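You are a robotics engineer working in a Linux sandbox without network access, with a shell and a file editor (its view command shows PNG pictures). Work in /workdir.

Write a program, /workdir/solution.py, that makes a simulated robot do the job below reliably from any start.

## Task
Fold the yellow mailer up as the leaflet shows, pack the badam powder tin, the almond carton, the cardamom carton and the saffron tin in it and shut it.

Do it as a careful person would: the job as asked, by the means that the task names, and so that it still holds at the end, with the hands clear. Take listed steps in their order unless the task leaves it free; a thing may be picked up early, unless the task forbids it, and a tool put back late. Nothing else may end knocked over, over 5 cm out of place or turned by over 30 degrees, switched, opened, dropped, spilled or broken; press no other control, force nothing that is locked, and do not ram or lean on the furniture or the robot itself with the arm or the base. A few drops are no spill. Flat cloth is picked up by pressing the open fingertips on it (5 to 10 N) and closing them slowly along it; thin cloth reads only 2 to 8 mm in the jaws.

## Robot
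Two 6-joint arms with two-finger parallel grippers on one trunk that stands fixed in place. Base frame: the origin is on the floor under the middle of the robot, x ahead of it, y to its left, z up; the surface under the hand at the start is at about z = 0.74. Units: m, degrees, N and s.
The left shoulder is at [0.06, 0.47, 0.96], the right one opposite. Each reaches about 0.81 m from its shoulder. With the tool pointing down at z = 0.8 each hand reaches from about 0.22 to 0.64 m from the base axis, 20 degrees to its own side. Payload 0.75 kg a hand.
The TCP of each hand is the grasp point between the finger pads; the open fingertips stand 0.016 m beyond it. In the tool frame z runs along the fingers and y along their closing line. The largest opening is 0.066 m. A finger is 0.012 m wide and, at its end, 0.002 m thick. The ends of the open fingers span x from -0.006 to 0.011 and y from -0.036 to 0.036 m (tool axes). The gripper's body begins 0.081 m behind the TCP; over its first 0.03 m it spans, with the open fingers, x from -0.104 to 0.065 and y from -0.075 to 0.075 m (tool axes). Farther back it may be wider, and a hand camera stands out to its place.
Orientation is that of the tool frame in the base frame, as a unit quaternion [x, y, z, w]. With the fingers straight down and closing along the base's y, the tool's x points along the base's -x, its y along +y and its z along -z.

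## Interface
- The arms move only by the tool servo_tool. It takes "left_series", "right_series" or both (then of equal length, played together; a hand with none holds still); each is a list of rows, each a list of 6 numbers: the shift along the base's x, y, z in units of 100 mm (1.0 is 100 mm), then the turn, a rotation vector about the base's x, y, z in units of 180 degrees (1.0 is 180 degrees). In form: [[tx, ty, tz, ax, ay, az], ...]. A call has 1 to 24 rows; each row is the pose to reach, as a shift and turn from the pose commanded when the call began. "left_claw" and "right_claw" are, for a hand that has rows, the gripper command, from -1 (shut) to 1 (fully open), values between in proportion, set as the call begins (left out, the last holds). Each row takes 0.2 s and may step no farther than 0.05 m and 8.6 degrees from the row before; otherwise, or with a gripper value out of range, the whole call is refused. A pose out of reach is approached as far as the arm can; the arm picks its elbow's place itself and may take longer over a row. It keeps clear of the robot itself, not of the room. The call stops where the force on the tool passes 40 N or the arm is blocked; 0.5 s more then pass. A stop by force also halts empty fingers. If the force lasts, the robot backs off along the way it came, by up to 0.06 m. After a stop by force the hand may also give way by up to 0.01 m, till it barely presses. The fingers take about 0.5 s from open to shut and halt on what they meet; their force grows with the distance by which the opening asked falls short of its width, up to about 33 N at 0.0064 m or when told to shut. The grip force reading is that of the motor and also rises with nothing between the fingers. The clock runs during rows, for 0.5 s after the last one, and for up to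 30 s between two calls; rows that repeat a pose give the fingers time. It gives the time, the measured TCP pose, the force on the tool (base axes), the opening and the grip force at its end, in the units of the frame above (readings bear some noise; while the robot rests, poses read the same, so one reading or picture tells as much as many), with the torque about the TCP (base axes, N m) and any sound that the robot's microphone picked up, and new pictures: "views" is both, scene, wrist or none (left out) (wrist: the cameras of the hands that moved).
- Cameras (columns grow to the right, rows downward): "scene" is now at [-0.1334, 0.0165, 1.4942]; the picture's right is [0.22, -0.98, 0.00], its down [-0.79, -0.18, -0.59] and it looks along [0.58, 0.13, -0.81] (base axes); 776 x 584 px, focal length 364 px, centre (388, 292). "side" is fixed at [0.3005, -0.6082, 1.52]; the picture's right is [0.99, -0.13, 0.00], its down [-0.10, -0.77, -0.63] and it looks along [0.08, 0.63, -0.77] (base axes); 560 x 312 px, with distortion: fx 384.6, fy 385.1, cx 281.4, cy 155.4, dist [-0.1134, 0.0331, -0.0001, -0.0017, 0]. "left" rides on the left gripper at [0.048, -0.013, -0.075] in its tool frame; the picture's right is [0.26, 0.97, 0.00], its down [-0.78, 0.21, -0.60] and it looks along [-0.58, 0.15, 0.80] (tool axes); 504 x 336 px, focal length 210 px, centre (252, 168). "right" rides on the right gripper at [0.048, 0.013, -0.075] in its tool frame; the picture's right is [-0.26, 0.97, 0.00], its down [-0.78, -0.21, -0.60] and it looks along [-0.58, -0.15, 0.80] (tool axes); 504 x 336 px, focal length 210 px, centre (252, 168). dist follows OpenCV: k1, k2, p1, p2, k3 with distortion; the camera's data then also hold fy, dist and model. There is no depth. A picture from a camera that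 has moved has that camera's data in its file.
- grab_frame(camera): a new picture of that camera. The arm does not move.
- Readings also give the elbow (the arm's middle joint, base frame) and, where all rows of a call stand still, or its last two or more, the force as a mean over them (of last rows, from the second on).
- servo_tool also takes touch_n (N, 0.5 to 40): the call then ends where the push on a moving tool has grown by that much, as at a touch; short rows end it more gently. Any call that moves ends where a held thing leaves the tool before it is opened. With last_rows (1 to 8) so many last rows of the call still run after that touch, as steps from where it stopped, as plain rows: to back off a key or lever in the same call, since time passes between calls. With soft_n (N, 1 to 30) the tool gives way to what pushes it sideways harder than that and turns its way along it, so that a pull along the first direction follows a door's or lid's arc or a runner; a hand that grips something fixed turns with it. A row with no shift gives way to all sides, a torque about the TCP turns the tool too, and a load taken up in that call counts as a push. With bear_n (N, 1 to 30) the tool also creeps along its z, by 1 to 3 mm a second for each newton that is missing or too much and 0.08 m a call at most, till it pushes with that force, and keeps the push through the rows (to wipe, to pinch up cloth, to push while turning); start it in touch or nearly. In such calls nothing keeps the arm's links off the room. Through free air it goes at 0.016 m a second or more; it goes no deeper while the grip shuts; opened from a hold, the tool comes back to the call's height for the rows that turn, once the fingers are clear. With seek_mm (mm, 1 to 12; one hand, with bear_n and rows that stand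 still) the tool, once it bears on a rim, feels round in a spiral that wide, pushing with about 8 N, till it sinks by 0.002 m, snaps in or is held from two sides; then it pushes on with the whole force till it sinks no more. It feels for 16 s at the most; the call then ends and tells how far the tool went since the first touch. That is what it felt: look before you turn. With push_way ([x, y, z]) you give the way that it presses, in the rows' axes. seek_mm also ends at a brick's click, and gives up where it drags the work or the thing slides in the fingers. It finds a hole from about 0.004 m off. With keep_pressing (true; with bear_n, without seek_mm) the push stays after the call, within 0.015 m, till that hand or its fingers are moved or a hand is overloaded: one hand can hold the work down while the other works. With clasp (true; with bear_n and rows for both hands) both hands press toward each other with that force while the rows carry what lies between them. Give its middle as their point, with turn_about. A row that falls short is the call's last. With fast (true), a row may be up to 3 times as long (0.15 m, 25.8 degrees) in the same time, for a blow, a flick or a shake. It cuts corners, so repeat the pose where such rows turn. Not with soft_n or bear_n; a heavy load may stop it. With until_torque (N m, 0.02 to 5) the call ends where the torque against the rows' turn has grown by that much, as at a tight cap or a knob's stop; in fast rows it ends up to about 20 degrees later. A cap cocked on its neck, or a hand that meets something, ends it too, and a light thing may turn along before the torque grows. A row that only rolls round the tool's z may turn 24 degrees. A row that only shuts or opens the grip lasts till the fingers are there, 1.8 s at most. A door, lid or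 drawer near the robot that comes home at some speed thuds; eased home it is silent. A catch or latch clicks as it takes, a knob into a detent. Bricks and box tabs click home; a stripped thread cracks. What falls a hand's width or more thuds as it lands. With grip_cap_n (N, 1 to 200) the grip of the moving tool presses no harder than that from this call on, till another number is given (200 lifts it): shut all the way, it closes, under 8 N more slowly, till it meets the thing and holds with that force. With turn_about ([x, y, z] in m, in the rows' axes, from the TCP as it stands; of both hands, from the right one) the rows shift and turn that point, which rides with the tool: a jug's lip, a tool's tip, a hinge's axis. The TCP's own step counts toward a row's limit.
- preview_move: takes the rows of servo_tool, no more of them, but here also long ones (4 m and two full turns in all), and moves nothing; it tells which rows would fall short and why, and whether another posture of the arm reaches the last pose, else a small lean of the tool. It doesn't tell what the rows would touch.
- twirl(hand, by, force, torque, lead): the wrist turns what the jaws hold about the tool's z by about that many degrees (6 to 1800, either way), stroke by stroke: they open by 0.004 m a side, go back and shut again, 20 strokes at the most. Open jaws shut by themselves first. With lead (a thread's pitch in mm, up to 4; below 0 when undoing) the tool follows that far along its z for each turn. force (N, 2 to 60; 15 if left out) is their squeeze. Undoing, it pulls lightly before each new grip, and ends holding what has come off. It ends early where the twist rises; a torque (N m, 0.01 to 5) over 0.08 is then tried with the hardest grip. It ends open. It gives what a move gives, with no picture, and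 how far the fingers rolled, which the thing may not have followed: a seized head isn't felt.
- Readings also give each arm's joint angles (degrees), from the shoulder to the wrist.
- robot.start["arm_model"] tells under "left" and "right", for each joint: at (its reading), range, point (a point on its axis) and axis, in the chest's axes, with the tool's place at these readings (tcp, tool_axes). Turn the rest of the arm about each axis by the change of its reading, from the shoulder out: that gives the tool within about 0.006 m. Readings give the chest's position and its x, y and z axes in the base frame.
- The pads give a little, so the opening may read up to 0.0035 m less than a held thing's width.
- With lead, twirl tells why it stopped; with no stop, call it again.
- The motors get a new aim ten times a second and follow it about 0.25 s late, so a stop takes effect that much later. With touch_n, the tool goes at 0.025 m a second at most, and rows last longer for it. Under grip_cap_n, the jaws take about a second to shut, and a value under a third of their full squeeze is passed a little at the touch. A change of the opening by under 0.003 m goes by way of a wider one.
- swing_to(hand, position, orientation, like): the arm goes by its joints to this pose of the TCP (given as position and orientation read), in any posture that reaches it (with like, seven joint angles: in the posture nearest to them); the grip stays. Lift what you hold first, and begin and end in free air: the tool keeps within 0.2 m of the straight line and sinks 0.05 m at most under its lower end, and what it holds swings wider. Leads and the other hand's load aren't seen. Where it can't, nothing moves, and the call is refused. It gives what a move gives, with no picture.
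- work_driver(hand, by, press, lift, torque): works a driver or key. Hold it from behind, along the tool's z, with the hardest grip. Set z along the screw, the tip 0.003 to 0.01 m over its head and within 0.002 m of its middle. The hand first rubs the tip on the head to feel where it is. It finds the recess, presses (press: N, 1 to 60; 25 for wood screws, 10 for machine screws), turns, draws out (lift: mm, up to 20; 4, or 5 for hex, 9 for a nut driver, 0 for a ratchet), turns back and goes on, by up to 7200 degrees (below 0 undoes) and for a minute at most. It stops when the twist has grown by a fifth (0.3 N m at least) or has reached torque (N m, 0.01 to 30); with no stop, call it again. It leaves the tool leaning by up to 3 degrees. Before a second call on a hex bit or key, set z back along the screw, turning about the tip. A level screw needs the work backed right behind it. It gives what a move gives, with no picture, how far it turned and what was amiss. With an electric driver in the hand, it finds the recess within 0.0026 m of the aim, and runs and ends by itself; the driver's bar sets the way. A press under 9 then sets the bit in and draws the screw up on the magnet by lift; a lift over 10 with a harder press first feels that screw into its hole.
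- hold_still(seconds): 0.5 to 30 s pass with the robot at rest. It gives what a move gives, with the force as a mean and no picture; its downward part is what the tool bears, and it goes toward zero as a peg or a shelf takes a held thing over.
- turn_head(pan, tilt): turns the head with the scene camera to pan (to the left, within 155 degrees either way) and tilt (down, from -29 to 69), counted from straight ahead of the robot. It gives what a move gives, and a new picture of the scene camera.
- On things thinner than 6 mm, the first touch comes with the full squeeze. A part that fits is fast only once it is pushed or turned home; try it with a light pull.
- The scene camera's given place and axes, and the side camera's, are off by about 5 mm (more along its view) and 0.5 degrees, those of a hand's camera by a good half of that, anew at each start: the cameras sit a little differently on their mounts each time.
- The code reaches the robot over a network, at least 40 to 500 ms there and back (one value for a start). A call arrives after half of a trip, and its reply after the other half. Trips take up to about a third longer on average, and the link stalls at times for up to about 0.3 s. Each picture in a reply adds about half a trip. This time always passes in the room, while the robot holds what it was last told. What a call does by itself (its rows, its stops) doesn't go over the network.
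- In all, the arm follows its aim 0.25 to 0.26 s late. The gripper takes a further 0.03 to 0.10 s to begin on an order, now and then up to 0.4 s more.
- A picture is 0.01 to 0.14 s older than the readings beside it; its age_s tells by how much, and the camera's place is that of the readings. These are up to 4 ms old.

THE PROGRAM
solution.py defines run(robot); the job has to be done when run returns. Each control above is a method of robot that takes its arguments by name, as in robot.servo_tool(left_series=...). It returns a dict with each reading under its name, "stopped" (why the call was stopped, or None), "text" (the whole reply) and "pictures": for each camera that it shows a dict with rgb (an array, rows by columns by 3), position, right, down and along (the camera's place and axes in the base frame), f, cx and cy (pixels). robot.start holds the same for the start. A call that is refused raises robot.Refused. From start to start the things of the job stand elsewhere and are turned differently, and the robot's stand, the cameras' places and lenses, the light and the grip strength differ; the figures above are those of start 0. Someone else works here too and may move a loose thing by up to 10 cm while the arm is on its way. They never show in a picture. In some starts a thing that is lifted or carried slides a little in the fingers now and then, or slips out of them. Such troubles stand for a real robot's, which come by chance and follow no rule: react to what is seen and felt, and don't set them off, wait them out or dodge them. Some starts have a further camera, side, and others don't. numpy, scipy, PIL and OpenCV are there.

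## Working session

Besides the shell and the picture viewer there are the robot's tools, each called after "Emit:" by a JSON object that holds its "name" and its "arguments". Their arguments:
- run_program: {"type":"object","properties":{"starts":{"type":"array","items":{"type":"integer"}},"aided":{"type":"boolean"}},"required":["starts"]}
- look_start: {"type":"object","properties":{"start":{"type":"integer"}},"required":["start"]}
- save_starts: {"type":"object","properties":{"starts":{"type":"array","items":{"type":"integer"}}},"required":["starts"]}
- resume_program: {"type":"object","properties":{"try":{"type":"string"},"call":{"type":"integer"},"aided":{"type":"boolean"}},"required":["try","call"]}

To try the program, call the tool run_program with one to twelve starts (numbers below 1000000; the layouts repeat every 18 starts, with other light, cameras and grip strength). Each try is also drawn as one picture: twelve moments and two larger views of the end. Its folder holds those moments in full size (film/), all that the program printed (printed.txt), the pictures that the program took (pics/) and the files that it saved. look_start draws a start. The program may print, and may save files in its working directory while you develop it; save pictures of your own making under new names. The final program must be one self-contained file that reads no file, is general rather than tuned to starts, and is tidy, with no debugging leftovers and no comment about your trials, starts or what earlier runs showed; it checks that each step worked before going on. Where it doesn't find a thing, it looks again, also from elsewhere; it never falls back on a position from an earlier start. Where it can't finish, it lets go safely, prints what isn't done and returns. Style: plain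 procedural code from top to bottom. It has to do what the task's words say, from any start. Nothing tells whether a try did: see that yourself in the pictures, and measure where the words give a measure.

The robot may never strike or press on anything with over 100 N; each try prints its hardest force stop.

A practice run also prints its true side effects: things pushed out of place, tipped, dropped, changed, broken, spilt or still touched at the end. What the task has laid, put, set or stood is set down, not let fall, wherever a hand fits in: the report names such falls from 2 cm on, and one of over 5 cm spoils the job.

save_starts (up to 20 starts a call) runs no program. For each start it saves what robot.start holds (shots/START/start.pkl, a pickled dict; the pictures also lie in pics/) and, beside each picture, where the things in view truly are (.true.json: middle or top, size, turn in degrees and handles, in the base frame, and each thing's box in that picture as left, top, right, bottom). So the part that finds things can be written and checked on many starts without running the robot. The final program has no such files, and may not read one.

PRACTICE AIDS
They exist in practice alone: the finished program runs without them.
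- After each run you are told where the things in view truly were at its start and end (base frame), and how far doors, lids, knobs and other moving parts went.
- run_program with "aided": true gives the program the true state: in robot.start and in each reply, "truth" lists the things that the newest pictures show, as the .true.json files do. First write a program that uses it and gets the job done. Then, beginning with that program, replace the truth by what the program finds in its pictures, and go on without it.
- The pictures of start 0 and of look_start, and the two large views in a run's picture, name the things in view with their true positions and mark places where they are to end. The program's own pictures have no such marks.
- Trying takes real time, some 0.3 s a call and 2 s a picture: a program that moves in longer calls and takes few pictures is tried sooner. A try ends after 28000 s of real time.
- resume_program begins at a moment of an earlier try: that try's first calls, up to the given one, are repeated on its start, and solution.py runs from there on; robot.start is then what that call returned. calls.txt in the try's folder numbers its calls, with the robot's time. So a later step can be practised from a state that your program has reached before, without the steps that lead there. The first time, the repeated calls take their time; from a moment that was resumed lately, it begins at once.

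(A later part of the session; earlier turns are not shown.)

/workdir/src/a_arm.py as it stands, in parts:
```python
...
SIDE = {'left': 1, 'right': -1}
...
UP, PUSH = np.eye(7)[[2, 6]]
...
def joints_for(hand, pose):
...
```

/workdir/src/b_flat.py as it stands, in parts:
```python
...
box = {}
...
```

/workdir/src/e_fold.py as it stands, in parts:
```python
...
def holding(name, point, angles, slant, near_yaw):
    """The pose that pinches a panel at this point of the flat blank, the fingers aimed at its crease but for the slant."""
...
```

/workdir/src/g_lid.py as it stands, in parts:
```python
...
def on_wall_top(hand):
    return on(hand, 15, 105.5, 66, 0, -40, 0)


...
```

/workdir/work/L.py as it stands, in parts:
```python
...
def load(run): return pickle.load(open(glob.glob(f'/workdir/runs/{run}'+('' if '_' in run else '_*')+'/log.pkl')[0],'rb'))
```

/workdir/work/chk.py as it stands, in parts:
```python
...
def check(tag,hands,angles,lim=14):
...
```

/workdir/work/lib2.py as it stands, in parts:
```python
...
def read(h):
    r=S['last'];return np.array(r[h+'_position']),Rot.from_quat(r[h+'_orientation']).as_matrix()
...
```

```bash
cd /workdir; cat src/e_fold.py src/f_pack.py src/g_lid.py src/dev.py work/m.py work/mk.sh
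```

```text
def press(poses, force=10):
    """Hold the card down with shut fingers."""
    move({hand: [pose + 70 * UP, pose + 10 * UP] for hand, pose in poses.items()}, grip=dict.fromkeys(poses, 0))
    move({hand: [pose, pose + force * PUSH] for hand, pose in poses.items()}, step=4, swing=2.5)


def rise(hands, height, **options):
    poses = {hand: arm[hand]['pose'] * (1 - PUSH) for hand in hands}
    move({hand: [pose, pose + UP * max(TABLE + height - pose[2], 0)] for hand, pose in poses.items()}, **options)
    for hand in hands:
        sync(hand)


def drawn_back(pose, distance):
    return pose - np.r_[distance * axes_of(pose)[:, 2], 0, 0, 0, 0]


def behind(name, point, angles, lean, yaw=0, width=0, gap=0, lean_along=(0, 0)):
    """The pose that puts the outer fingertip behind this point of a panel, the fingers leaning over its crease."""
    inward, b = -np.r_[PANELS[name][2], 0], np.radians(lean)
    tip = spot(name, np.r_[point, -gap], angles)
    middle = tip + (width / 2 + 1) * (inward * np.cos(b) + [0, 0, np.sin(b)])
    return at(*middle, *(lean * inward[:2] + lean_along), yaw)


def holding(name, point, angles, slant, near_yaw):
    """The pose that pinches a panel at this point of the flat blank, the fingers aimed at its crease but for the slant."""
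    R = rz(box['yaw']) @ panel_frame(name, angles)[0]
    z, y = R @ rz(slant) @ -np.r_[PANELS[name][2], 0], R[:, 2]
    tip = at(*spot(name, np.r_[point, CARD / 2], angles))[:3]
    poses = [pose_of(tip, np.c_[np.cross(k * y, z), k * y, z], near_yaw) for k in (1, -1)]
    return min(poses, key=lambda pose: abs(pose[5] - near_yaw))


def slide_blank(goal):
    """Slide the blank over the table under both hands' fingertips, and make up for what the arms lag."""
    def fingers():
        return {hand: on(hand, -14, 90, CARD, 7, -20, -90) for hand in SIDE}

    press(fingers(), 4)
    paths = {hand: [] for hand in SIDE}
    for box['x'], box['y'], box['yaw'] in np.linspace([box['x'], box['y'], box['yaw']], goal, 6)[1:]:
        for hand, pose in fingers().items():
            paths[hand].append(pose + 4 * PUSH)
    move(paths, step=4, swing=2)
    move({hand: paths[hand][-1] + (paths[hand][-1] - read_pose(hand)) * [1, 1, 0, 0, 0, 0, 0] for hand in SIDE}, step=3)
    move({hand: np.r_[read_pose(hand)[:2], paths[hand][-1][2:6], 0] for hand in SIDE}, step=5)
    rise(SIDE, 90)


def at_edge(hand, name, edge, out, height, lean=10):
    return behind(name, np.add(edge, [0, SIDE[hand] * out]), {}, lean, 0, 48, -height)


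def curl(hand, name, edge, *further):
    """Press a fingertip against a flat side panel's edge and lift it by friction till the card keeps a bend."""
    def path(*steps):
        return {hand: [at_edge(hand, name, edge, *step) for step in steps]}

    move(path((6, 60), (6, 8)), grip={hand: 48})
    move(path((5, -1.5), (-6, -1.5)), step=3)
    move(path((-7, 10), (-10, 22, 13), (-14, 30, 16), (-18, 37, 20), *further), step=1.5)
    say('curled', hand)
    move(path((8, 30, 28)), step=15)


def slip_under(hand, name, edge):
    def path(*steps):
        return {hand: [at_edge(hand, name, edge, *step, 32) for step in steps]}

    move(path((9, 30), (9, 8)), grip={hand: 48})
    move(path((7, 1), (-12, 1), (-17, 26)), step=3)


def let_go(hand, distance=70, width=50):
    pose = arm[hand]['pose']
    move({hand: pose}, grip={hand: width})
    move({hand: drawn_back(pose, distance)})


def swing_by_ear(hand, end, holder, slant, steps):
    """Swing the front or back wall up by its ear, through steps of the wall's and the ear's angle."""
    wall, ear = f'{end} wall', f'{hand} {end} ear'
    u, s = 100 * PANELS[wall][2][0], SIDE[hand]

    def by_ear(angle, bend):
        return holding(ear, (u, 141 * s), {wall: angle, ear: bend}, slant, angle)

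    for attempt in range(5):
        locate()
        try:
            press({OTHER[hand]: at(*holder)})
            scoop(hand, ear, (0.96 * u, 166.2 * s))
            move({hand: by_ear(0, 42)}, step=4)
            move({hand: by_ear(0, 42)}, grip={hand: 0})
            if 1.2 < opening(hand) < 5:
                break
        except Failed:
            pass
        say('missed', hand)
        rise(SIDE, 60, grip={hand: 48})
    else:
        raise Failed(f'the {ear} could not be picked up')
    say('pinched', hand)
    move({hand: [by_ear(*step) for step in steps]}, step=4, swing=3, dwell=10)
    say('swung', hand)
    let_go(hand, 80)
    rise(SIDE, 100)


def fold_front_wall():
    wall = 'front wall'

    def pushing(angle, gap=0):
        lean, sideways = np.interp(angle, [25, 45, 110], [25, 30, 15]), np.interp(angle, [30, 90], [0, -20])
        return behind(wall, (-117, 35), {wall: angle}, lean, -90, 24, gap, (0, sideways))

    locate()
    press({'right': at(30, -20, 5, 0, 33, 90)})
    under = [behind(wall, (u, 35), {}, 22, -90, 24, -height) for u, height in ((-134, 70), (-134, 25), (-130, 4), (-119, 5))]
    move({'left': under[:2]}, grip={'left': 24})
    move({'left': under[2:]}, step=3)
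    say('under', 'left')
    move({'left': [pushing(angle) for angle in np.linspace(25, 90, 5)]}, step=5, grip={'left': 24})
    say('90', 'left')
    move({'left': [pushing(angle) for angle in np.linspace(90, 166, 6)]}, step=5)
    say('over', 'left')
    ask('hold_still', seconds=10)
    move({'left': [pushing(angle) for angle in np.linspace(166, 85, 6)]}, step=10)
    rise(SIDE, 100)
    say('front')


def fold_back_wall():
    wing = 'right lid wing'

    def by_wing(angle):
        bend = np.interp(angle, [90, 140], [0, -9])
        return holding(wing, (222, -128), {'back wall': angle, 'lid': bend, wing: bend}, 15, angle - 180)

    locate()
    first = ang('back wall')
    press({'left': at(-30, 195, 5, 0, -35, -90)})
    move({'right': [drawn_back(by_wing(first), 70) + 40 * UP, drawn_back(by_wing(first), 50)]}, grip={'right': 50})
    move({'right': by_wing(first)}, step=10)
    move({'right': by_wing(first)}, grip={'right': 0})
    say('wing', 'right')
    for a, b in ((first, 100), (100, 130), (130, 157)):
        move({'right': [by_wing(angle) for angle in np.linspace(a, b, 6)]}, step=10, swing=4)
        say(b, 'right')
    ask('hold_still', seconds=20)
    move({'right': [by_wing(angle) for angle in np.linspace(157, 88, 8)]}, step=15, swing=5)
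    let_go('right')
    rise(SIDE, 100)
    say('back')


def holder(hand):
    return on(hand, -14, 55, CARD, 7, -12, 90)


def ear_push(hand, end, angle):
    ear, k = f'{hand} {end} ear', PANELS[end + ' wall'][2][0]
    lean = (8, -20) if k < 0 else (np.interp(angle, [0, 110], [-12, 26]), np.interp(angle, [50, 110], [-50, -42]))
    u, v, w = spot(ear, np.array([k * 96, SIDE[hand] * 151, -2]), {end + ' wall': 81, ear: angle})
    return on(hand, u, abs(v), w, *lean, 90)


def fold_ear(hand, end):
    """Push an ear well past square while the other hand holds the base and keeps the wall from leaning in."""
    locate()
    press({OTHER[hand]: on(OTHER[hand], -41, 55, CARD, 7, -12, 90) if end == 'front' else on(OTHER[hand], 4, 55, CARD, 0, -12, 90)})
    say('held')
    first = ear_push(hand, end, -35)
    move({hand: [first + on(hand, 0, 45, 60) - at(0, 0, 0), first]}, grip={hand: 0})
    move({hand: [ear_push(hand, end, angle) for angle in np.linspace(-10, 40, 3)]}, step=6)
    say(end, hand)
    move({hand: [ear_push(hand, end, angle) for angle in np.linspace(40, 132, 6)]}, step=6)
    say(end, hand)
    ask('hold_still', seconds=10)
    last = ear_push(hand, end, 70)
    move({hand: [ear_push(hand, end, 100), last, drawn_back(last, 80), on(hand, 0, 230, 110, 0, -20, 90)]}, step=15)
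    rise([OTHER[hand]], 40)
    say('rest')


def side_angles(hand, outer, top):
    return {hand + ' outer wall': outer, hand + ' wall top': top, hand + ' inner wall': top}


def side_lift(hand, angle):
    lean_u = np.interp(angle, [20, 70], [0, 20])
    return behind(hand + ' inner wall', (-angle / 5, 227 * SIDE[hand]), side_angles(hand, angle, angle / 2), np.interp(angle, [30, 70], [32, 20]), 0, 48, 0, (lean_u, 0))


def side_roll(hand, outer, top, lean, width, gap=0):
    return behind(hand + ' inner wall', (-22, 218 * SIDE[hand]), side_angles(hand, outer, top), lean, 0, -width - 4, gap, (17, 0))


def astride(hand, height, width):
    return on(hand, -22, 110.5 - width / 2, height, 17)


def raise_side(hand):
    flap, edge = hand + ' inner wall', (0, 238.3 * SIDE[hand])
    curl(hand, flap, edge, (-25, 45, 25), (-33, 50, 30))
    say('rest')
    slip_under(hand, flap, edge)
    say('under', hand)
    move({hand: [side_lift(hand, angle) for angle in np.linspace(14, 76, 8)]}, step=8)
    say('lifted', hand)
    move({hand: [side_lift(hand, angle) for angle in (70, 55, 40)] + [drawn_back(side_lift(hand, 40), 50)]}, step=15)
    say('rest')


def roll_side(hand):
    """Lead the inner wall over the ears under one finger and down inside, till the fingers stand astride the wall."""
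    first = side_roll(hand, 30, 10, 24, 54, 10)
    move({hand: [first + 50 * UP, first]}, grip={hand: 54})
    move({hand: [side_roll(hand, *step, 54) for step in ((45, 15, 24), (58, 26, 24), (70, 32, 22), (82, 39, 18), (88, 46, 12))]}, step=8)
    say('level', hand)
    move({hand: side_roll(hand, 88, 58, 5, 48)}, step=5, grip={hand: 48})
    for height, width in ((44, 41), (29, 37), (24, 28), (24, 20)):
        move({hand: astride(hand, height, width)}, step=5, grip={hand: width})
        say(width, hand)


def seat_tabs(hand):
    """Squeeze the wall till the tabs are over their slots, ease off so that they sink in, and press them home."""
    pose = astride(hand, 25, 12)
    for width, squeeze, push in ((0, 200, 0), (15, 200, 0), (0, 200, 0), (0, 2, 0), (0, 2, 11), (30, 200, 0)):
        move({hand: pose + push * PUSH}, swing=2.5, dwell=2, grip={hand: width}, squeeze=squeeze)
        say(tab(hand), hand)
    move({hand: drawn_back(pose, 80)})
    top = on(hand, -12, 103.5, 66, 17, 0, 60)
    move({hand: [top + 40 * UP, top + 8 * UP]}, grip={hand: 0})
    move({hand: [top, top + 14 * PUSH]}, step=4, swing=2.5)
    say(tab(hand), hand)
    rise([hand], 120)


def fold_side(hand):
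    locate()
    press({OTHER[hand]: holder(OTHER[hand])})
    raise_side(hand)
    roll_side(hand)
    seat_tabs(hand)


GOODS = {
    'almond carton': dict(size=(75, 46, 20), place=(4, 44)),
    'cardamom carton': dict(size=(62, 40, 18), place=(4, -47)),
    'badam powder tin': dict(size=(56, 56, 26), place=(26, -3)),
    'saffron tin': dict(size=(38, 38, 17), place=(-28, -3))}
GRIP_HEIGHT = 7


def gripping(x, y, height, yaw, tilt):
    """The pose that holds a thing level with its foot at this height, the fingers tilted toward the camera's side."""
    return np.r_[x, y, TABLE + GRIP_HEIGHT + height, -tilt * rz(yaw)[:2, 0], yaw, 0]


def reachable(hand, pose):
    q = joints_for(hand, pose)
    return q is not None and q[4] > 18 and abs(q[5]) < 165 and q[2] > 32


def pick(hand, name, tilt):
    x, y, yaw = find(name)
    length, width, height = GOODS[name]['size']
    yaws = [a for a in yaw + np.arange(-540, 541, 180 if length > width else 20) if -220 < a * SIDE[hand] < 140]
    yaws = [a for a in yaws if all(reachable(hand, gripping(x, y, h, a, tilt)) for h in (0, 45))]
    yaw = min(yaws, key=lambda a: abs(a + 150 * SIDE[hand]))
    move({hand: [gripping(x, y, 90, yaw, tilt), gripping(x, y, 35, yaw, tilt)]}, grip={hand: 66})
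    move({hand: gripping(x, y, 0, yaw, tilt)}, step=8)
    move({hand: gripping(x, y, 0, yaw, tilt)}, grip={hand: 0}, squeeze=15, dwell=3)
    say('picked', hand)
    move({hand: gripping(x, y, 38, yaw, tilt)}, step=15)


def pack(hand, name):
    u, v = GOODS[name]['place']
    tilt, width = 0.55 * (u + 23), GOODS[name]['size'][1]
    pick(hand, name, tilt)
    yaw = box['yaw'] - 180 * SIDE[hand]
    beside, goal, pose = on(hand, -10, 215, 0)[:2], at(u, v, 0)[:2], arm[hand]['pose']
    path = [gripping(x, y, 38, a, tilt) for x, y, a in np.linspace(pose[[0, 1, 5]], [*beside, yaw], 6)[1:]]
    move({hand: path + [gripping(*on(hand, u, 175, 0)[:2], 82, yaw, tilt), gripping(*goal, 82, yaw, tilt)]})
    move({hand: gripping(*goal, 25, yaw, tilt)}, step=15)
    move({hand: gripping(*goal, CARD, yaw, tilt)}, step=6)
    say('set', hand)
    move({hand: gripping(*goal, CARD, yaw, tilt)}, grip={hand: width + 7})
    move({hand: gripping(*goal, 90, yaw, tilt)}, step=15, views='wrist')
    if abs(v) > 30:
        s = np.sign(v)
        start, end = (at(u, s * side, 11, tilt, 0, -180 * SIDE[hand]) for side in (abs(v) - width / 2 - 16, 84 - width - 6))
        move({hand: [start + 40 * UP]}, grip={hand: 0})
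        move({hand: [start, end]}, step=5)
        move({hand: [start, start + 85 * UP]}, step=15)
    move({hand: on(hand, -10, 230, 110, 0, 0, -180)})


def by_wing(hand, lid, angle):
    wing, s = hand + ' lid wing', SIDE[hand]
    return holding(wing, (216, 138 * s), {'back wall': 85.5, 'lid': lid, wing: angle}, -54 * s, s * (angle - 90))


def fingertip_on(name, along, lid, flap, lean_u, lean_v=0, gap=0):
    """The pose of open fingers astride the lid's front crease, the near one on the tuck flap or the far one on the lid."""
    pose = at(*spot(name, np.array([along, -25, -gap]), {'back wall': 85.5, 'lid': lid, 'tuck flap': flap}), lean_u, lean_v, -90)
    pose[:3] += (-23 if name == 'lid' else 23) * axes_of(pose)[:, 1]
    return pose


def on_flap(*place):
    return fingertip_on('tuck flap', 298, *place)


def on_lid(lid, *lean):
    return fingertip_on('lid', 233, lid, 0, *lean)


def on_wall_top(hand):
    return on(hand, 15, 105.5, 66, 0, -40, 0)


def tuck_wings():
    first = {hand: by_wing(hand, 0, 0) for hand in SIDE}
    move({hand: [on(hand, 0, 230, 200, 0, -30, -90), drawn_back(first[hand], 60)] for hand in SIDE}, grip=dict.fromkeys(SIDE, 40))
    move(first, step=8)
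    move(first, grip=dict.fromkeys(SIDE, 0))
    say('wings', *SIDE)
    move({hand: [by_wing(hand, 0, angle) for angle in np.linspace(0, 92, 8)] for hand in SIDE}, step=8, swing=4)
    move({hand: [by_wing(hand, lid, 92) for lid in np.linspace(0, 44, 6)] for hand in SIDE}, step=8, swing=4, views='both')
    say('swung', *SIDE)


def leave_wing(hand):
    pose = arm[hand]['pose']
    move({hand: pose}, grip={hand: 16})
    move({hand: [drawn_back(pose, 35), on(hand, -60, 170, 140, 55, -5, -20)]}, step=15)


def shut_lid():
    tuck_wings()
    leave_wing('left')
    say('left off')
    move({'left': [on('left', -20, 150, 230, 10, -25, -90), on_flap(44, 0, 4, -30, 12) + 35 * UP, on_flap(44, 0, 4, -30, 12)]}, grip={'left': 44})
    move({'left': [on_flap(44, flap, 4 + flap / 6, -30) for flap in (0, 20, 40, 56)]}, step=5, views='both')
    say('flap', 'left')
    leave_wing('right')
    say('right off', 'left')
    move({'right': [on('right', 0, 200, 130, 10, -30, 0), drawn_back(on_wall_top('right'), 25) + 8 * UP]}, grip={'right': 0})
    move({'right': [on_wall_top('right') + 8 * UP, on_wall_top('right'), on_wall_top('right') + 12 * PUSH]}, step=4, swing=2.5)
    say('held', 'right')
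    move({'left': [on_flap(44, 60, 22, -15), on_flap(46, 80, 34, -5), on_flap(52, 102, 40), on_flap(62, 106, 46)]}, step=5, views='both')
    say('aimed', 'left')
    move({'left': on_flap(75, 103, 51)}, step=4)
    say('in', 'left')
    move({'left': [on_lid(77, 48), on_lid(77, 35), on_lid(78, 20, -10)]}, step=4, swing=4)
    say('pivot', 'left')
    move({'left': [on_lid(86, 12, -15), on_lid(95, 8, -15), on_lid(95, 8, -15) + 6 * PUSH]}, step=4, swing=3)
    say('down', 'left')
    rise(SIDE, 150, views='both')
    ask('hold_still', seconds=5)
    say('rest')


import pickle,glob,copy,time,traceback
np.set_printoptions(precision=1,suppress=True,linewidth=200)
LOG=[];TRUTH={};N=[0];_ask=ask;TAG=['']
def note(r):
    for t in r.get('truth') or []: TRUTH[t['name'].replace('yellow mailer ','')]=dict(t,n=N[0])
def snap(): return copy.deepcopy(dict(arm=arm,now={k:v for k,v in now.items() if k not in('robot','reply')},box=box))
def ask(control,**a):
    if LOG and LOG[-1]['n']==N[0]: LOG[-1].setdefault('after',snap())
    r=_ask(control,**a);N[0]+=1;note(r)
    for k in r:
        if not k.startswith(('left_','right_','chest','head','clock','stopped','text','pictures','truth','arm_model','stops so')) and 'joints allow' not in k: print(N[0],k,r[k])
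    if r.get('stopped'): print(N[0],'STOP',r['stopped'][:90])
    LOG.append(dict(n=N[0],state=snap(),tag=TAG[0],r={k:v for k,v in r.items() if k!='arm_model'}))
    return r
def mark(t):
    TAG[0]=t;print('MARK',N[0],t)
    if LOG: LOG[-1]['state']=snap()
def restore(robot,run,n):
    L=pickle.load(open(glob.glob(f'/workdir/runs/{run}*/log.pkl')[0],'rb'))
    for l in L:
        if l['n']<=n: N[0]=l['n'];note(l['r']);LOG.append(dict(l,r={k:v for k,v in l['r'].items() if k!='pictures'}));st=l.get('after',l['state'])
    LOG[-1].pop('after',None)
    arm.update(copy.deepcopy(st['arm']));now.update(copy.deepcopy(st['now']),robot=robot,reply=robot.start);box.update(copy.deepcopy(st['box']))
    for h in SIDE: arm[h].setdefault('synced',True)
    now.setdefault('clicks',0)
def tframe():
    A=[0];t=TRUTH['yellow mailer'];Bq=[complex(*t['centre'][:2])*1000]
    for n,uv in {'left outer wall':108.2j,'right outer wall':-108.2j,'back wall':66.5,'front wall':-66.5}.items():
        if n in TRUTH and TRUTH[n]['n']==t['n']: A.append(uv);Bq.append(complex(*TRUTH[n]['pivot'][:2])*1000)
    A=np.array(A);Bq=np.array(Bq);r=((Bq-Bq.mean())*np.conj(A-A.mean())).sum()+3000*np.exp(1j*np.radians((t['yaw']+180)%180-90));r/=abs(r);c=Bq.mean()-r*A.mean()
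    box.update(x=c.real,y=c.imag,yaw=np.degrees(np.angle(r)))
def ang(n): return TRUTH[n]['now']
LAST={}
def angles(tag=''):
    t=TRUTH['yellow mailer'];cur={''.join(w[0] for w in n.split()):t['now'] for n,t in sorted(TRUTH.items()) if 'now' in t}
    cur.update(x=t['centre'][0]*1000,y=t['centre'][1]*1000,z=t['centre'][2]*1000-741,yaw=t['yaw']+90,tilt=t['tilt'])
    ch={k:v for k,v in cur.items() if abs(v-LAST.get(k,0))>1.5};LAST.update(ch)
    print(N[0],tag,' '.join('%s:%.0f'%kv for kv in ch.items()),end=' ')
def angles_old(tag=''):
    t=TRUTH['yellow mailer']
    print(' ',N[0],tag,'box',*[round(v*1000) for v in t['centre']],round(t['yaw']+90),t['tilt'],' '.join(''.join(w[0] for w in n.split())+':%.0f'%t['now']+('?' if t['n']!=N[0] else '') for n,t in sorted(TRUTH.items()) if abs(t.get('now',0))>1.9))
def show(h,tag=''):
    r=now['reply'];print('|',h[0],'off',*(in_box(read_pose(h))-in_box(arm[h]['pose'])).round().astype(int),'F%.0f'%np.linalg.norm(r[h+'_wrist_force']),'w%.1f'%opening(h),end=' ')
def run(robot):
    try: main(robot)
    except Failed as e: print('ERR',e)
    except Exception: print(traceback.format_exc()[-600:])
    finally:
        LOG[-1].setdefault('after',snap());pickle.dump(LOG,open('log.pkl','wb'))
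def locate(): tframe()
def say(tag,*hands):
    angles(tag)
    if LOG: LOG[-1]['state']=snap()
    for h in hands: show(h)
    print()
def peek(): ask('grab_frame',camera='scene')
def tab(h):
    o,t,i=[np.radians(ang(h+n)) for n in(' outer wall',' wall top',' inner wall')]
    return 'tab v%.1f z%.1f g%.0f'%(108.2+63.1*np.cos(o)+6.8*np.cos(o+t)+64.1*np.cos(o+t+i),1.4+63.1*np.sin(o)+6.8*np.sin(o+t)+64.1*np.sin(o+t+i),now['reply'][h+'_gripper_force'])
def find(name):
    t=TRUTH[name];return t['centre'][0]*1000,t['centre'][1]*1000,t['yaw']
def goods():
    print(*['%s %s y%.0f t%s'%(n[:3],in_box(np.array(TRUTH[n]['centre'])*1000).round(),wrapped(TRUTH[n]['yaw']-box['yaw'],180),TRUTH[n]['tilt']) for n in GOODS])
def nudge_front(angle,gap=0): return behind('front wall',(-117,45),{'front wall':angle},12,90,0,gap,(0,-20))
def nudge_back(angle,gap=0):
    u,v,w=spot('left lid wing',np.array([205,125,-1-gap]),{'back wall':angle})
    return at(u,v,w,-8,-40,90)
#!/bin/bash
# usage: work/mk.sh < main.py  : builds a development solution.py from src/
cd /workdir; cat src/[a-z]_*.py src/dev.py - > solution.py; python3 -c "import ast;ast.parse(open('solution.py').read())"
```

```bash
cd /workdir; cat runs/063_start1/printed.txt | tail -30; tail -25 runs/063_start1/calls.txt | cut -c1-150; ls runs/063_start1 runs/063_start1/film; cat work/film.py work/v.py work/lg.py work/L.py; cat work/chk.py; cat work/t.py
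```

```text
337 wings bw:86 fw:85 lbe:90 lfe:90 liw:90 low:90 lwt:90 rbe:90 rfe:90 riw:87 row:90 rwt:92 x:438 y:2 | l off 2 -1 1 F8 w1.9 | r off 2 1 1 F11 w2.1 
340 swung llw:92 l:40 rlw:93 x:442 | l off 2 0 3 F5 w1.9 | r off 2 1 2 F6 w2.1 
342 left off llw:86 
344 flap bw:90 l:42 tf:14 | l off 7 -1 24 F16 w43.4 
346 right off l:45 rlw:88 tf:4 x:440 | l off 4 -2 21 F6 w43.7 
348 held  | r off 2 2 0 F25 w0.2 
349 aimed l:72 tf:2 | l off -2 -4 7 F7 w44.1 
350 in l:85 | l off -1 -4 6 F6 w44.1 
351 pivot  | l off 1 -1 2 F21 w43.8 
352 down l:88 tf:5 | l off 5 -3 9 F18 w43.5 
354 rest l:70 tf:1 
330 803.9 s servo_tool
331 806.1 s servo_tool
332 806.1 s grab_frame
333 811.6 s servo_tool
334 814.1 s servo_tool
335 818.9 s servo_tool
336 821.1 s servo_tool
337 822.0 s servo_tool
338 827.4 s servo_tool
339 829.0 s servo_tool
340 832.9 s servo_tool
341 834.1 s servo_tool
342 836.5 s servo_tool
343 841.7 s servo_tool
344 844.4 s servo_tool
345 846.0 s servo_tool
346 848.4 s servo_tool
347 851.6 s servo_tool
348 855.2 s servo_tool
349 859.0 s servo_tool
350 861.0 s servo_tool
351 863.8 s servo_tool
352 866.5 s servo_tool
353 868.6 s servo_tool
354 874.2 s hold_still
runs/063_start1:
calls.txt
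film
film.png
log.pkl
pics
printed.txt
solution.py

runs/063_start1/film:
00_812s.png
01_814s.png
02_814s.png
03_833s.png
04_833s.png
05_844s.png
06_844s.png
07_859s.png
08_859s.png
09_869s.png
10_869s.png
11_874s.png
import sys,glob
from PIL import Image
f=sorted(glob.glob(f'/workdir/runs/{sys.argv[1]}*/film/*.png'));idx=[int(a) for a in sys.argv[2:]]
ims=[Image.open(f[i]) for i in idx];W,H=ims[0].size
ims=[i.crop((int(W*.33),int(H*.38),int(W*.75),int(H*.72))).resize((520,316),Image.LANCZOS).point(lambda v:min(255,int(255*(v/255)**.7))) for i in ims]
c=min(2,len(ims));o=Image.new('RGB',(520*c,316*((len(ims)+c-1)//c)))
for k,i in enumerate(ims): o.paste(i,(520*(k%c),316*(k//c)))
o.save('/workdir/work/a.png');print([f[i].split('/')[-1] for i in idx])
import sys,glob
from PIL import Image
# v.py RUN name... : montage of program pictures; scene pictures are cropped
d=glob.glob(f'/workdir/runs/{sys.argv[1]}*')[0];ims=[]
for n in sys.argv[2:]:
    f=sorted(glob.glob(f'{d}/pics/*_{dict(s="scene",l="left",r="right",d="side")[n[0]]}.png'))[int(n[1:])];i=Image.open(f).convert('RGB');print(f.split('/')[-1],end=' ')
    if n[0]=='s': i=i.crop((280,150,595,360)).resize((504,336),Image.LANCZOS)
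    ims.append(i.point(lambda v:min(255,int(255*(v/255)**.75))))
c=min(2,len(ims));o=Image.new('RGB',(504*c,336*((len(ims)+c-1)//c)))
for k,i in enumerate(ims): o.paste(i,(504*(k%c),336*(k//c)))
o.save('/workdir/work/a.png')
exec(open('/workdir/work/L.py').read())
run,lo,hi=sys.argv[1],int(sys.argv[2]),int(sys.argv[3]);hands=[h for h in SIDE if len(sys.argv)<5 or h[0] in sys.argv[4]]
np.set_printoptions(precision=1)
for l in load(run):
    if not lo<=l['n']<=hi or 'clock' not in l['r']: continue
    arm.update(l.get('after',l['state'])['arm']);box.update(l['state']['box']);now['reply']=r=l['r']
    s='%d t%.0f'%(l['n'],r['clock'])
    for h in hands: s+=' |%s %s off%s F%s w%.0f'%(h[0],in_box(arm[h]['pose']).round().astype(int),in_box(read_pose(h))-in_box(arm[h]['pose']),np.round(r[h+'_wrist_force']).astype(int),opening(h))
    s+=' | '+' '.join(''.join(w[0] for w in t['name'].split()[2:])+':%.0f'%t['now'] for t in sorted(r.get('truth') or [],key=lambda t:t['name']) if abs(t.get('now',0))>1.9)
    print(' '.join(s.replace('[ ','[').split()))
import glob,pickle,sys
for _f in sorted(glob.glob('/workdir/src/[a-z]_*.py')): exec(compile(open(_f).read(),_f,'exec'))
np.set_printoptions(precision=2,suppress=True,linewidth=200)
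def load(run): return pickle.load(open(glob.glob(f'/workdir/runs/{run}'+('' if '_' in run else '_*')+'/log.pkl')[0],'rb'))
# offline clearance checker; exec after L.py
def _boxpts(x,y,d,s=4):
    g=[np.linspace(a,b,max(int(abs(b-a)/s),1)+1) for a,b in (x,y,d)]
    P=np.stack(np.meshgrid(*g,indexing='ij'),-1);m=np.ones(P.shape[:3],bool);m[1:-1,1:-1,1:-1]=False
    return P[m]*[1,1,-1]+[0,0,16]
def grip_parts(hand,pose,w):
    s=SIDE[hand];F=[]
    for d in np.r_[0:20:1.5,20:92:4]:
        e=min(d,68)
        for y in (w/2+e*.07,w/2+2+e*.424):
            F+=[(2.5+x,k*y,16-d) for x in np.linspace(-1,1,5+int(e/6))*(5+e*.384) for k in(1,-1)]
    P=dict(finger=np.array(F),rail=_boxpts((-25,25),(-78,78),(91,124)),cam=_boxpts((40,67),(-13*s-22,-13*s+22),(81,112)),brk=_boxpts((-107,-25),(-21,21),(104,149)),wrist=_boxpts((-30,30),(-35,35),(124,240),8))
    R=axes_of(pose);p=pose[:3]-R@TIP
    P={k:v@R.T+p for k,v in P.items()}
    q=joints_for(hand,pose)
    if q is not None:
        pts=forward(hand,q)[2];L=np.linspace(pts[2],pts[3],30)
        P['fore']=np.vstack([L+22*np.array(o) for o in np.r_[np.eye(3),-np.eye(3)]])
    return P,q
def panel_dist(name,pts,angles):
    R,t=panel_frame(name,angles);L=(in_box(pts)-t)@R;poly=np.array(PANELS[name][3],float)
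    a=poly;b=np.roll(poly,-1,0);e=b-a;d=L[:,None,:2]-a
    k=np.clip((d*e).sum(2)/(e*e).sum(1),0,1);dist=np.linalg.norm(d-k[...,None]*e,axis=2).min(1)
    y=L[:,1:2];cross=((a[:,1]>y)!=(b[:,1]>y))&(L[:,:1]<a[:,0]+(y-a[:,1])*e[:,0]/(e[:,1]+1e-12))
    dist[cross.sum(1)%2==1]=0
    return (np.hypot(dist,L[:,2]-1.4)-1.4).min()
def check(tag,hands,angles,lim=14):
    out=[];G={}
    for h,(pose,w) in hands.items():
        G[h],q=grip_parts(h,pose,w)
        if q is None: out.append(h[0]+':UNREACH')
        else:
            r=np.linalg.norm(forward(h,q)[2][3]-[60,470*SIDE[h],960])
            if r>575 or max(abs(q[3]),abs(q[5]))>160 or not 18<q[4]<115: out.append('%s:r%.0f q%s'%(h[0],r,q[3:].round()))
        for k,P in G[h].items():
            D={''.join(x[0] for x in n.split()) if ' ' in n else n:panel_dist(n,P,angles) for n in PANELS if k=='finger' or abs(spot(n,np.r_[np.mean(PANELS[n][3],0),0],angles)[2])>2}
            D['table']=P[:,2].min()-740;D['plate']=np.hypot(np.maximum(P[:,0]-170,0),np.maximum(P[:,2]-833,0)).min()-10
            out+=['%s.%s-%s:%.0f'%(h[0],k[:4],n,d) for n,d in D.items() if d<(lim if k!='finger' else -2 if n in('base','table') else 3)]
    if len(G)==2:
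        from scipy.spatial import cKDTree
        d=min((cKDTree(A).query(B)[0].min(),a,b) for a,A in G['left'].items() for b,B in G['right'].items())
        if d[0]<35: out.append('HANDS %.0f %s %s'%d)
    print(tag,' '.join(out))
for h in SIDE: arm[h].update(errors=np.zeros(15))
box.update(x=385,y=0,yaw=0)
from scipy.spatial import cKDTree
def clear(h,pose,w,angles,skip=(),other=None):
    G,q=grip_parts(h,pose,w)
    if q is None: return -50,'unreach'
    r=np.linalg.norm(forward(h,q)[2][3]-[60,470*SIDE[h],960])
    out=[(595-r,'reach'),(175-max(abs(q[3]),abs(q[5])),'q35'),((q[4]-8)*2,'q4')]
    F=G.pop('finger');Bd=np.vstack(list(G.values()))[::3]
    for n in PANELS:
        up=abs(spot(n,np.r_[np.mean(PANELS[n][3],0),0],angles)[2])>2
        if up and n not in skip: out.append((2*panel_dist(n,F,angles),'f-'+n))
        if up: out.append((panel_dist(n,Bd,angles),n))
    out+=[(Bd[:,2].min()-743,'table'),(np.hypot(np.maximum(Bd[:,0]-170,0),np.maximum(Bd[:,2]-833,0)).min(),'plate')]
    if other is not None: out.append((other.query(np.vstack([F,Bd]))[0].min()-10,'other'))
    return min(out)
def tree(h,pose,w): return cKDTree(np.vstack(list(grip_parts(h,pose,w)[0].values())))
def search(f,lo,hi,n=150,seed=0):
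    rng=np.random.default_rng(seed);lo,hi=np.array(lo,float),np.array(hi,float)
    R=[(f(*x),tuple(x)) for x in np.round(rng.uniform(lo,hi,(n,len(lo))))]
    for s in (.12,.06,.03):
        b=max(R)[1];R+=[(f(*x),tuple(x)) for x in np.round(np.clip(b+rng.normal(size=(n//3,len(lo)))*(hi-lo)*s,lo,hi))]
    (d,why),x=max(R);return round(d),why,[int(v) for v in x]
exec(open('work/L.py').read());exec(open('work/chk.py').read())
box.update(x=436)
A={'front wall':86,'back wall':85.5};A.update({f'{h} {e}':90 for h in SIDE for e in('front ear','back ear','outer wall','wall top','inner wall','lid wing')})
W=by_wing('right',44,92);H=on_wall_top('right')
for a in ((44,0,4,-30),(44,56,13,-30),(44.1,60,22,-15),(46,80,34,-5),(52,102,40),(62,106,46),(75, 103, 51),(77,48),(78,20,-10),(86,12,-15),(95,8,-15)):
    p=on_flap(*a) if a[0]<76 else on_lid(*a);print(p[:3].round(),joints_for('left',p)[3:].round(),end=' ')
    check(a,{'left':(p,44),'right':(W,3) if a[0]==44 else (H+4*UP,0)},dict(A,**{'lid':a[0],'tuck flap':a[1] if a[0]<76 else 90}))
```

View /workdir/start0/pics/000_scene.png

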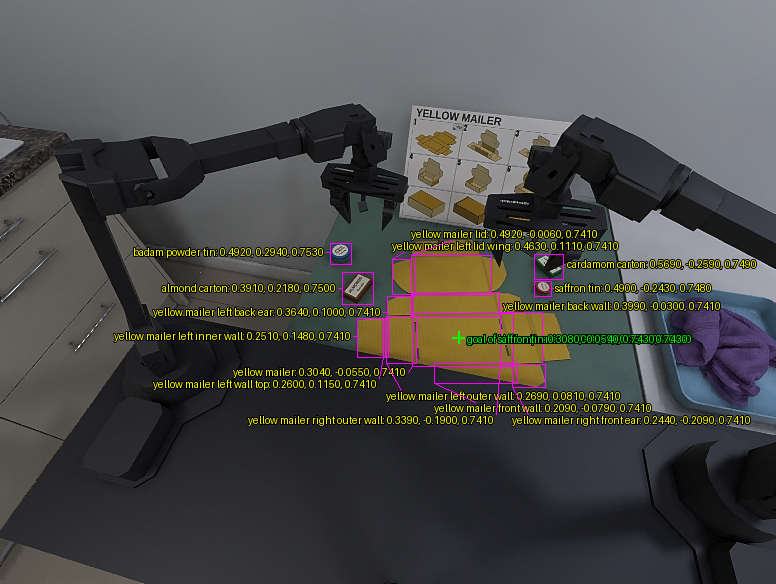

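```bash
cd /workdir; python3 work/film.py 063 1 3 5 7 9 11
```

```text
['01_814s.png', '03_833s.png', '05_844s.png', '07_859s.png', '09_869s.png', '11_874s.png']
```

View /workdir/work/a.png

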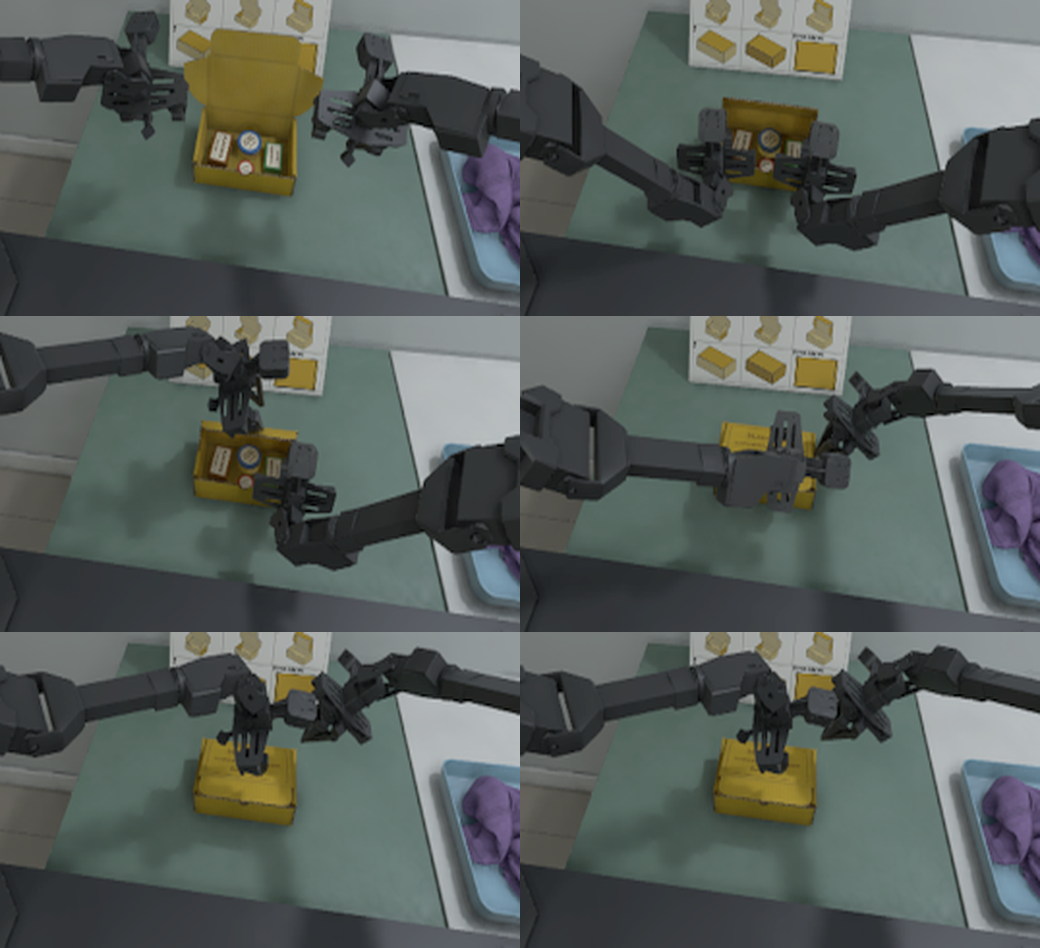

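```bash
cd /workdir; python3 work/lg.py 063 340 354 l | sed 's/lbe.*low:9. lwt:9.//; s/rbe.*rwt:9.//' | cut -c1-150; python3 - <<'E'
exec(open('/workdir/work/L.py').read())
L=load('063')
for l in L:
    if l['n'] in(344,):
        print(l['r']['text'][:1500])
    if l['n'] in(354,):
        for t in l['r']['truth']: 
            if 'lid' in t['name'] or 'flap' in t['name'] or t['name']=='yellow mailer': print(t)
E
```

```text
340 t833 |l [-16 95 105] off[1.7 -0.4 2.7] F[2 -2 4] w2 | liw:90 llw:92 low:90 lwt:89 l:40 riw:88 rlw:93 row:90 rwt:92
341 t834 |l [-16 95 105] off[0.4 -1.3 2.2] F[3 -2 2] w16 | liw:90 llw:86 low:90 lwt:89 l:39 riw:88 rlw:92 row:90 rwt:92
342 t836 |l [-60 170 140] off[0.3 -0.5 0.7] F[ 3 -10 -6] w16 | fw:85 llw:86 low:90 lwt:89 l:39 riw:88 rlw:92 row:90 rwt:92
343 t842 |l [-3 -25 204] off[1.4 -2.1 4.4] F[2 -1 5] w44 | bw:90 fw:85 llw:86 lwt:89 l:39 riw:88 rlw:92 row:90 rwt:92
344 t844 |l [-28 -24 167] off[7. -1.4 24.1] F[10 -9 8] w43 | bw:90 fw:85 llw:87 lwt:89 l:42 riw:88 rlw:92 row:90 rwt:92 tf:14
345 t846 |l [-28 -24 167] off[4.6 -1.7 22. ] F[6 -5 4] w44 | bw:90 fw:85 llw:88 lwt:89 l:45 riw:88 rlw:88 row:90 rwt:92 tf:4
346 t848 |l [-28 -24 167] off[4.1 -1.6 21.5] F[4 -4 2] w44 | bw:90 fw:85 llw:88 lwt:89 l:45 riw:88 rlw:88 row:90 rwt:92 tf:4
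347 t852 |l [-28 -24 167] off[3.4 -1.9 20.7] F[3 -3 2] w44 | bw:90 fw:85 llw:88 lwt:89 l:45 riw:88 rlw:88 row:90 rwt:92 tf:4
348 t855 |l [-28 -24 167] off[3.1 -1.8 20.3] F[3 -1 1] w43 | bw:90 fw:85 llw:88 lwt:89 l:45 riw:88 rlw:89 row:90 rwt:92 tf:4
349 t859 |l [-35 -25 113] off[-1.8 -4. 7. ] F[-2 -2 7] w44 | bw:91 fw:85 liw:90 lwt:89 l:72 riw:88 rlw:89 row:90 rwt:92
350 t861 |l [-42 -25 87] off[-1.2 -4.4 6.5] F[-1 0 6] w44 | bw:91 fw:85 liw:90 lwt:89 l:85 riw:88 rlw:89 row:90 rwt:92
351 t864 |l [-49 -26 87] off[1.3 -1.3 2.2] F[ 9 -19 -4] w44 | bw:91 fw:85 liw:90 lwt:89 l:85 riw:88 rlw:88 row:90 rwt:92
352 t866 |l [-55 -25 61] off[4.8 -2.7 9.3] F[-1 2 18] w44 | bw:91 fw:85 liw:91 lwt:89 l:88 riw:88 rlw:88 row:90 rwt:93 tf:5
353 t869 |l [-55 -25 150] off[1.8 -1.5 4. ] F[1 -1 -7] w44 | bw:91 fw:85 liw:91 lwt:89 l:70 riw:88 rlw:88 row:90 rwt:92
354 t874 |l [-55 -25 150] off[2.9 -1.4 7.2] F[5 -6 -4] w44 | bw:91 fw:85 liw:91 lwt:89 l:70 riw:88 rlw:88 row:90 rwt:92
clock: 844.4
left_position: [0.4066, -0.0227, 0.9448]
left_orientation: [0.721, 0.621, -0.071, 0.299]
left_wrist_force: [10.1, -9.4, 7.7]
left_moment: [0.13, 0.34, -0.05]
left_gripper_width: 0.0434
left_gripper_force: 0.2
left_joint angles: [53.1, 29.4, 0.0, 77.1, 8.9, 38.4, -50.7]
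left_elbow: [0.1796, 0.3108, 1.1901]
right_position: [0.4121, -0.1001, 0.854]
right_orientation: [0.03, 0.781, -0.02, 0.624]
right_wrist_force: [-1.0, 0.0, 0.4]
right_moment: [-0.1, -0.57, -0.05]
right_gripper_width: 0.0021
right_gripper_force: 30.7
right_joint angles: [67.6, 41.6, 0.0, 103.7, -97.8, 69.1, 144.9]
right_elbow: [0.1536, -0.2472, 1.1447]
left joints allow a turn about the tool's z of: [120.0, -220.0]
chest position: [0.0, -0.0001, 0.96]
chest axes: [[1.0, 0.0, 0.0001], [0.0, 1.0, 0.0], [-0.0001, 0.0, 1.0]]
head pan, tilt: [7.3, 48.4]
{'name': 'yellow mailer', 'centre': [0.441, 0.003, 0.741], 'size': [0.216, 0.133, 0.003], 'yaw': -91.0, 'tilt': 0, 'foot_top_z': [0.74, 0.743]}
{'name': 'yellow mailer tuck flap', 'centre': [0.356, 0.004, 0.854], 'handles': [[0.337, 0.004, 0.86]], 'moves': 'turns', 'axis': [-0.01, -1.0, 0.0], 'pivot': [0.383, 0.004, 0.845], 'now': 1.3, 'shut_open': [90.0, 0.0]}
{'name': 'yellow mailer right lid wing', 'centre': [0.434, -0.095, 0.803], 'handles': [[0.413, -0.095, 0.786]], 'moves': 'turns', 'axis': [0.95, -0.01, -0.32], 'pivot': [0.444, -0.094, 0.824], 'now': 88.2, 'shut_open': [90.0, 0.0]}
{'name': 'yellow mailer lid', 'centre': [0.444, 0.003, 0.825], 'moves': 'turns', 'axis': [-0.01, -1.0, 0.0], 'pivot': [0.506, 0.002, 0.804], 'now': 70.4, 'shut_open': [90.0, 0.0]}
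```

```bash
cd /workdir
cat > work/t.py <<'E'
exec(open('work/L.py').read());exec(open('work/chk.py').read())
box.update(x=436)
A={'front wall':86,'back wall':86};A.update({f'{h} {e}':90 for h in SIDE for e in('front ear','back ear','outer wall','wall top','inner wall')})
H=on_wall_top('right')
for ny in (90,-90):
  for a in (0,40,80,125):
    p=holding('tuck flap',(284,60),{'back wall':86,'tuck flap':a},66,ny-a*0.9)
    q=joints_for('left',p);print(p.round(),None if q is None else q[3:].round(),end=' ')
    check((ny,a),{'left':(p,3),'right':(H+4*UP,0)},dict(A,**{'tuck flap':a}))
for sl in (36,42,48):
  for lid,w in ((0,0),(0,45),(0,92),(22,92),(44,92)):
    P={h:(holding(h+' lid wing',(216,138*s),{'back wall':86,'lid':lid,h+' lid wing':w},-sl*s,s*(w-90)),3) for h,s in SIDE.items()}
    check((sl,lid,w),P,dict(A,**{'tuck flap':68,'lid':lid,'left lid wing':w,'right lid wing':w}))
E
python3 work/t.py
```

```text
[518.  60. 958.  -2. -66.  93.   0.] [74. 61. 81.] (90, 0) l.fing-tf:0 r.fing-row:3 r.fing-rwt:3 r.brk-rlw:5
[501.  60. 954.  18. -68.  66.   0.] [98. 44. 21.] (90, 40) l.fing-tf:0 r.fing-row:3 r.fing-rwt:3 r.brk-rlw:5
[492.  60. 940.  33. -77.  36.   0.] [133.  52. -48.] (90, 80) l.fing-tf:0 r.fing-row:3 r.fing-rwt:3 r.brk-rlw:5
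[495.  60. 921.  36. -95.  -8.   0.] [141.  76. -98.] (90, 125) l.fing-tf:0 l.fing-llw:-0 l.rail-llw:1 r.fing-row:3 r.fing-rwt:3 r.brk-rlw:5
[518.  60. 958.  -2. -66. -87.   0.] [ 74.  61. -98.] (-90, 0) l.fing-tf:0 r.fing-row:3 r.fing-rwt:3 r.brk-rlw:5
[ 501.   60.  954.   18.  -68. -114.    0.] [  98.   44. -158.] (-90, 40) l.fing-tf:0 r.fing-row:3 r.fing-rwt:3 r.brk-rlw:5
[ 492.   60.  940.   33.  -77. -144.    0.] [134.  52. 132.] (-90, 80) l.fing-tf:0 l.cam-llw:9 r.fing-row:3 r.fing-rwt:3 r.brk-rlw:5
[ 495.   60.  921.   36.  -95. -188.    0.] [142.  76.  81.] (-90, 125) l.fing-tf:0 l.fing-llw:-0 l.rail-llw:1 l.cam-llw:-1 r.fing-row:3 r.fing-rwt:3 r.brk-rlw:5
(36, 0, 0) l.fing-llw:0 r.fing-rlw:0
(36, 0, 45) l:r388 q[  97.    9. -101.] l.fing-llw:0 r:r388 q[  97.    9. -101.] r.fing-rlw:0
(36, 0, 92) l.fing-llw:0 r.fing-rlw:0 HANDS 27 rail rail
(36, 22, 92) l.fing-llw:0 r.fing-rlw:0 HANDS 27 rail rail
(36, 44, 92) l.fing-llw:0 l.wris-plate:-1 l.fore-plate:2 r.fing-rlw:0 r.wris-plate:-1 r.fore-plate:2 HANDS 27 rail rail
(42, 0, 0) l.fing-llw:0 r.fing-rlw:0
(42, 0, 45) l:r406 q[ 43.  12. -47.] l.fing-llw:0 r:r406 q[ 43.  12. -47.] r.fing-rlw:0
(42, 0, 92) l.fing-llw:0 r.fing-rlw:0 HANDS 27 rail rail
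(42, 22, 92) l.fing-llw:0 r.fing-rlw:0 HANDS 27 rail rail
(42, 44, 92) l.fing-llw:0 l.wris-plate:-2 r.fing-rlw:0 r.wris-plate:-2 HANDS 27 rail rail
(48, 0, 0) l.fing-llw:0 r.fing-rlw:0
(48, 0, 45) l.fing-llw:0 r.fing-rlw:0
(48, 0, 92) l.fing-llw:0 r.fing-rlw:0 HANDS 28 rail rail
(48, 22, 92) l.fing-llw:0 r.fing-rlw:0 HANDS 28 rail rail
(48, 44, 92) l.fing-llw:0 l.wris-plate:8 r.fing-rlw:0 r.wris-plate:8 HANDS 28 rail rail
```

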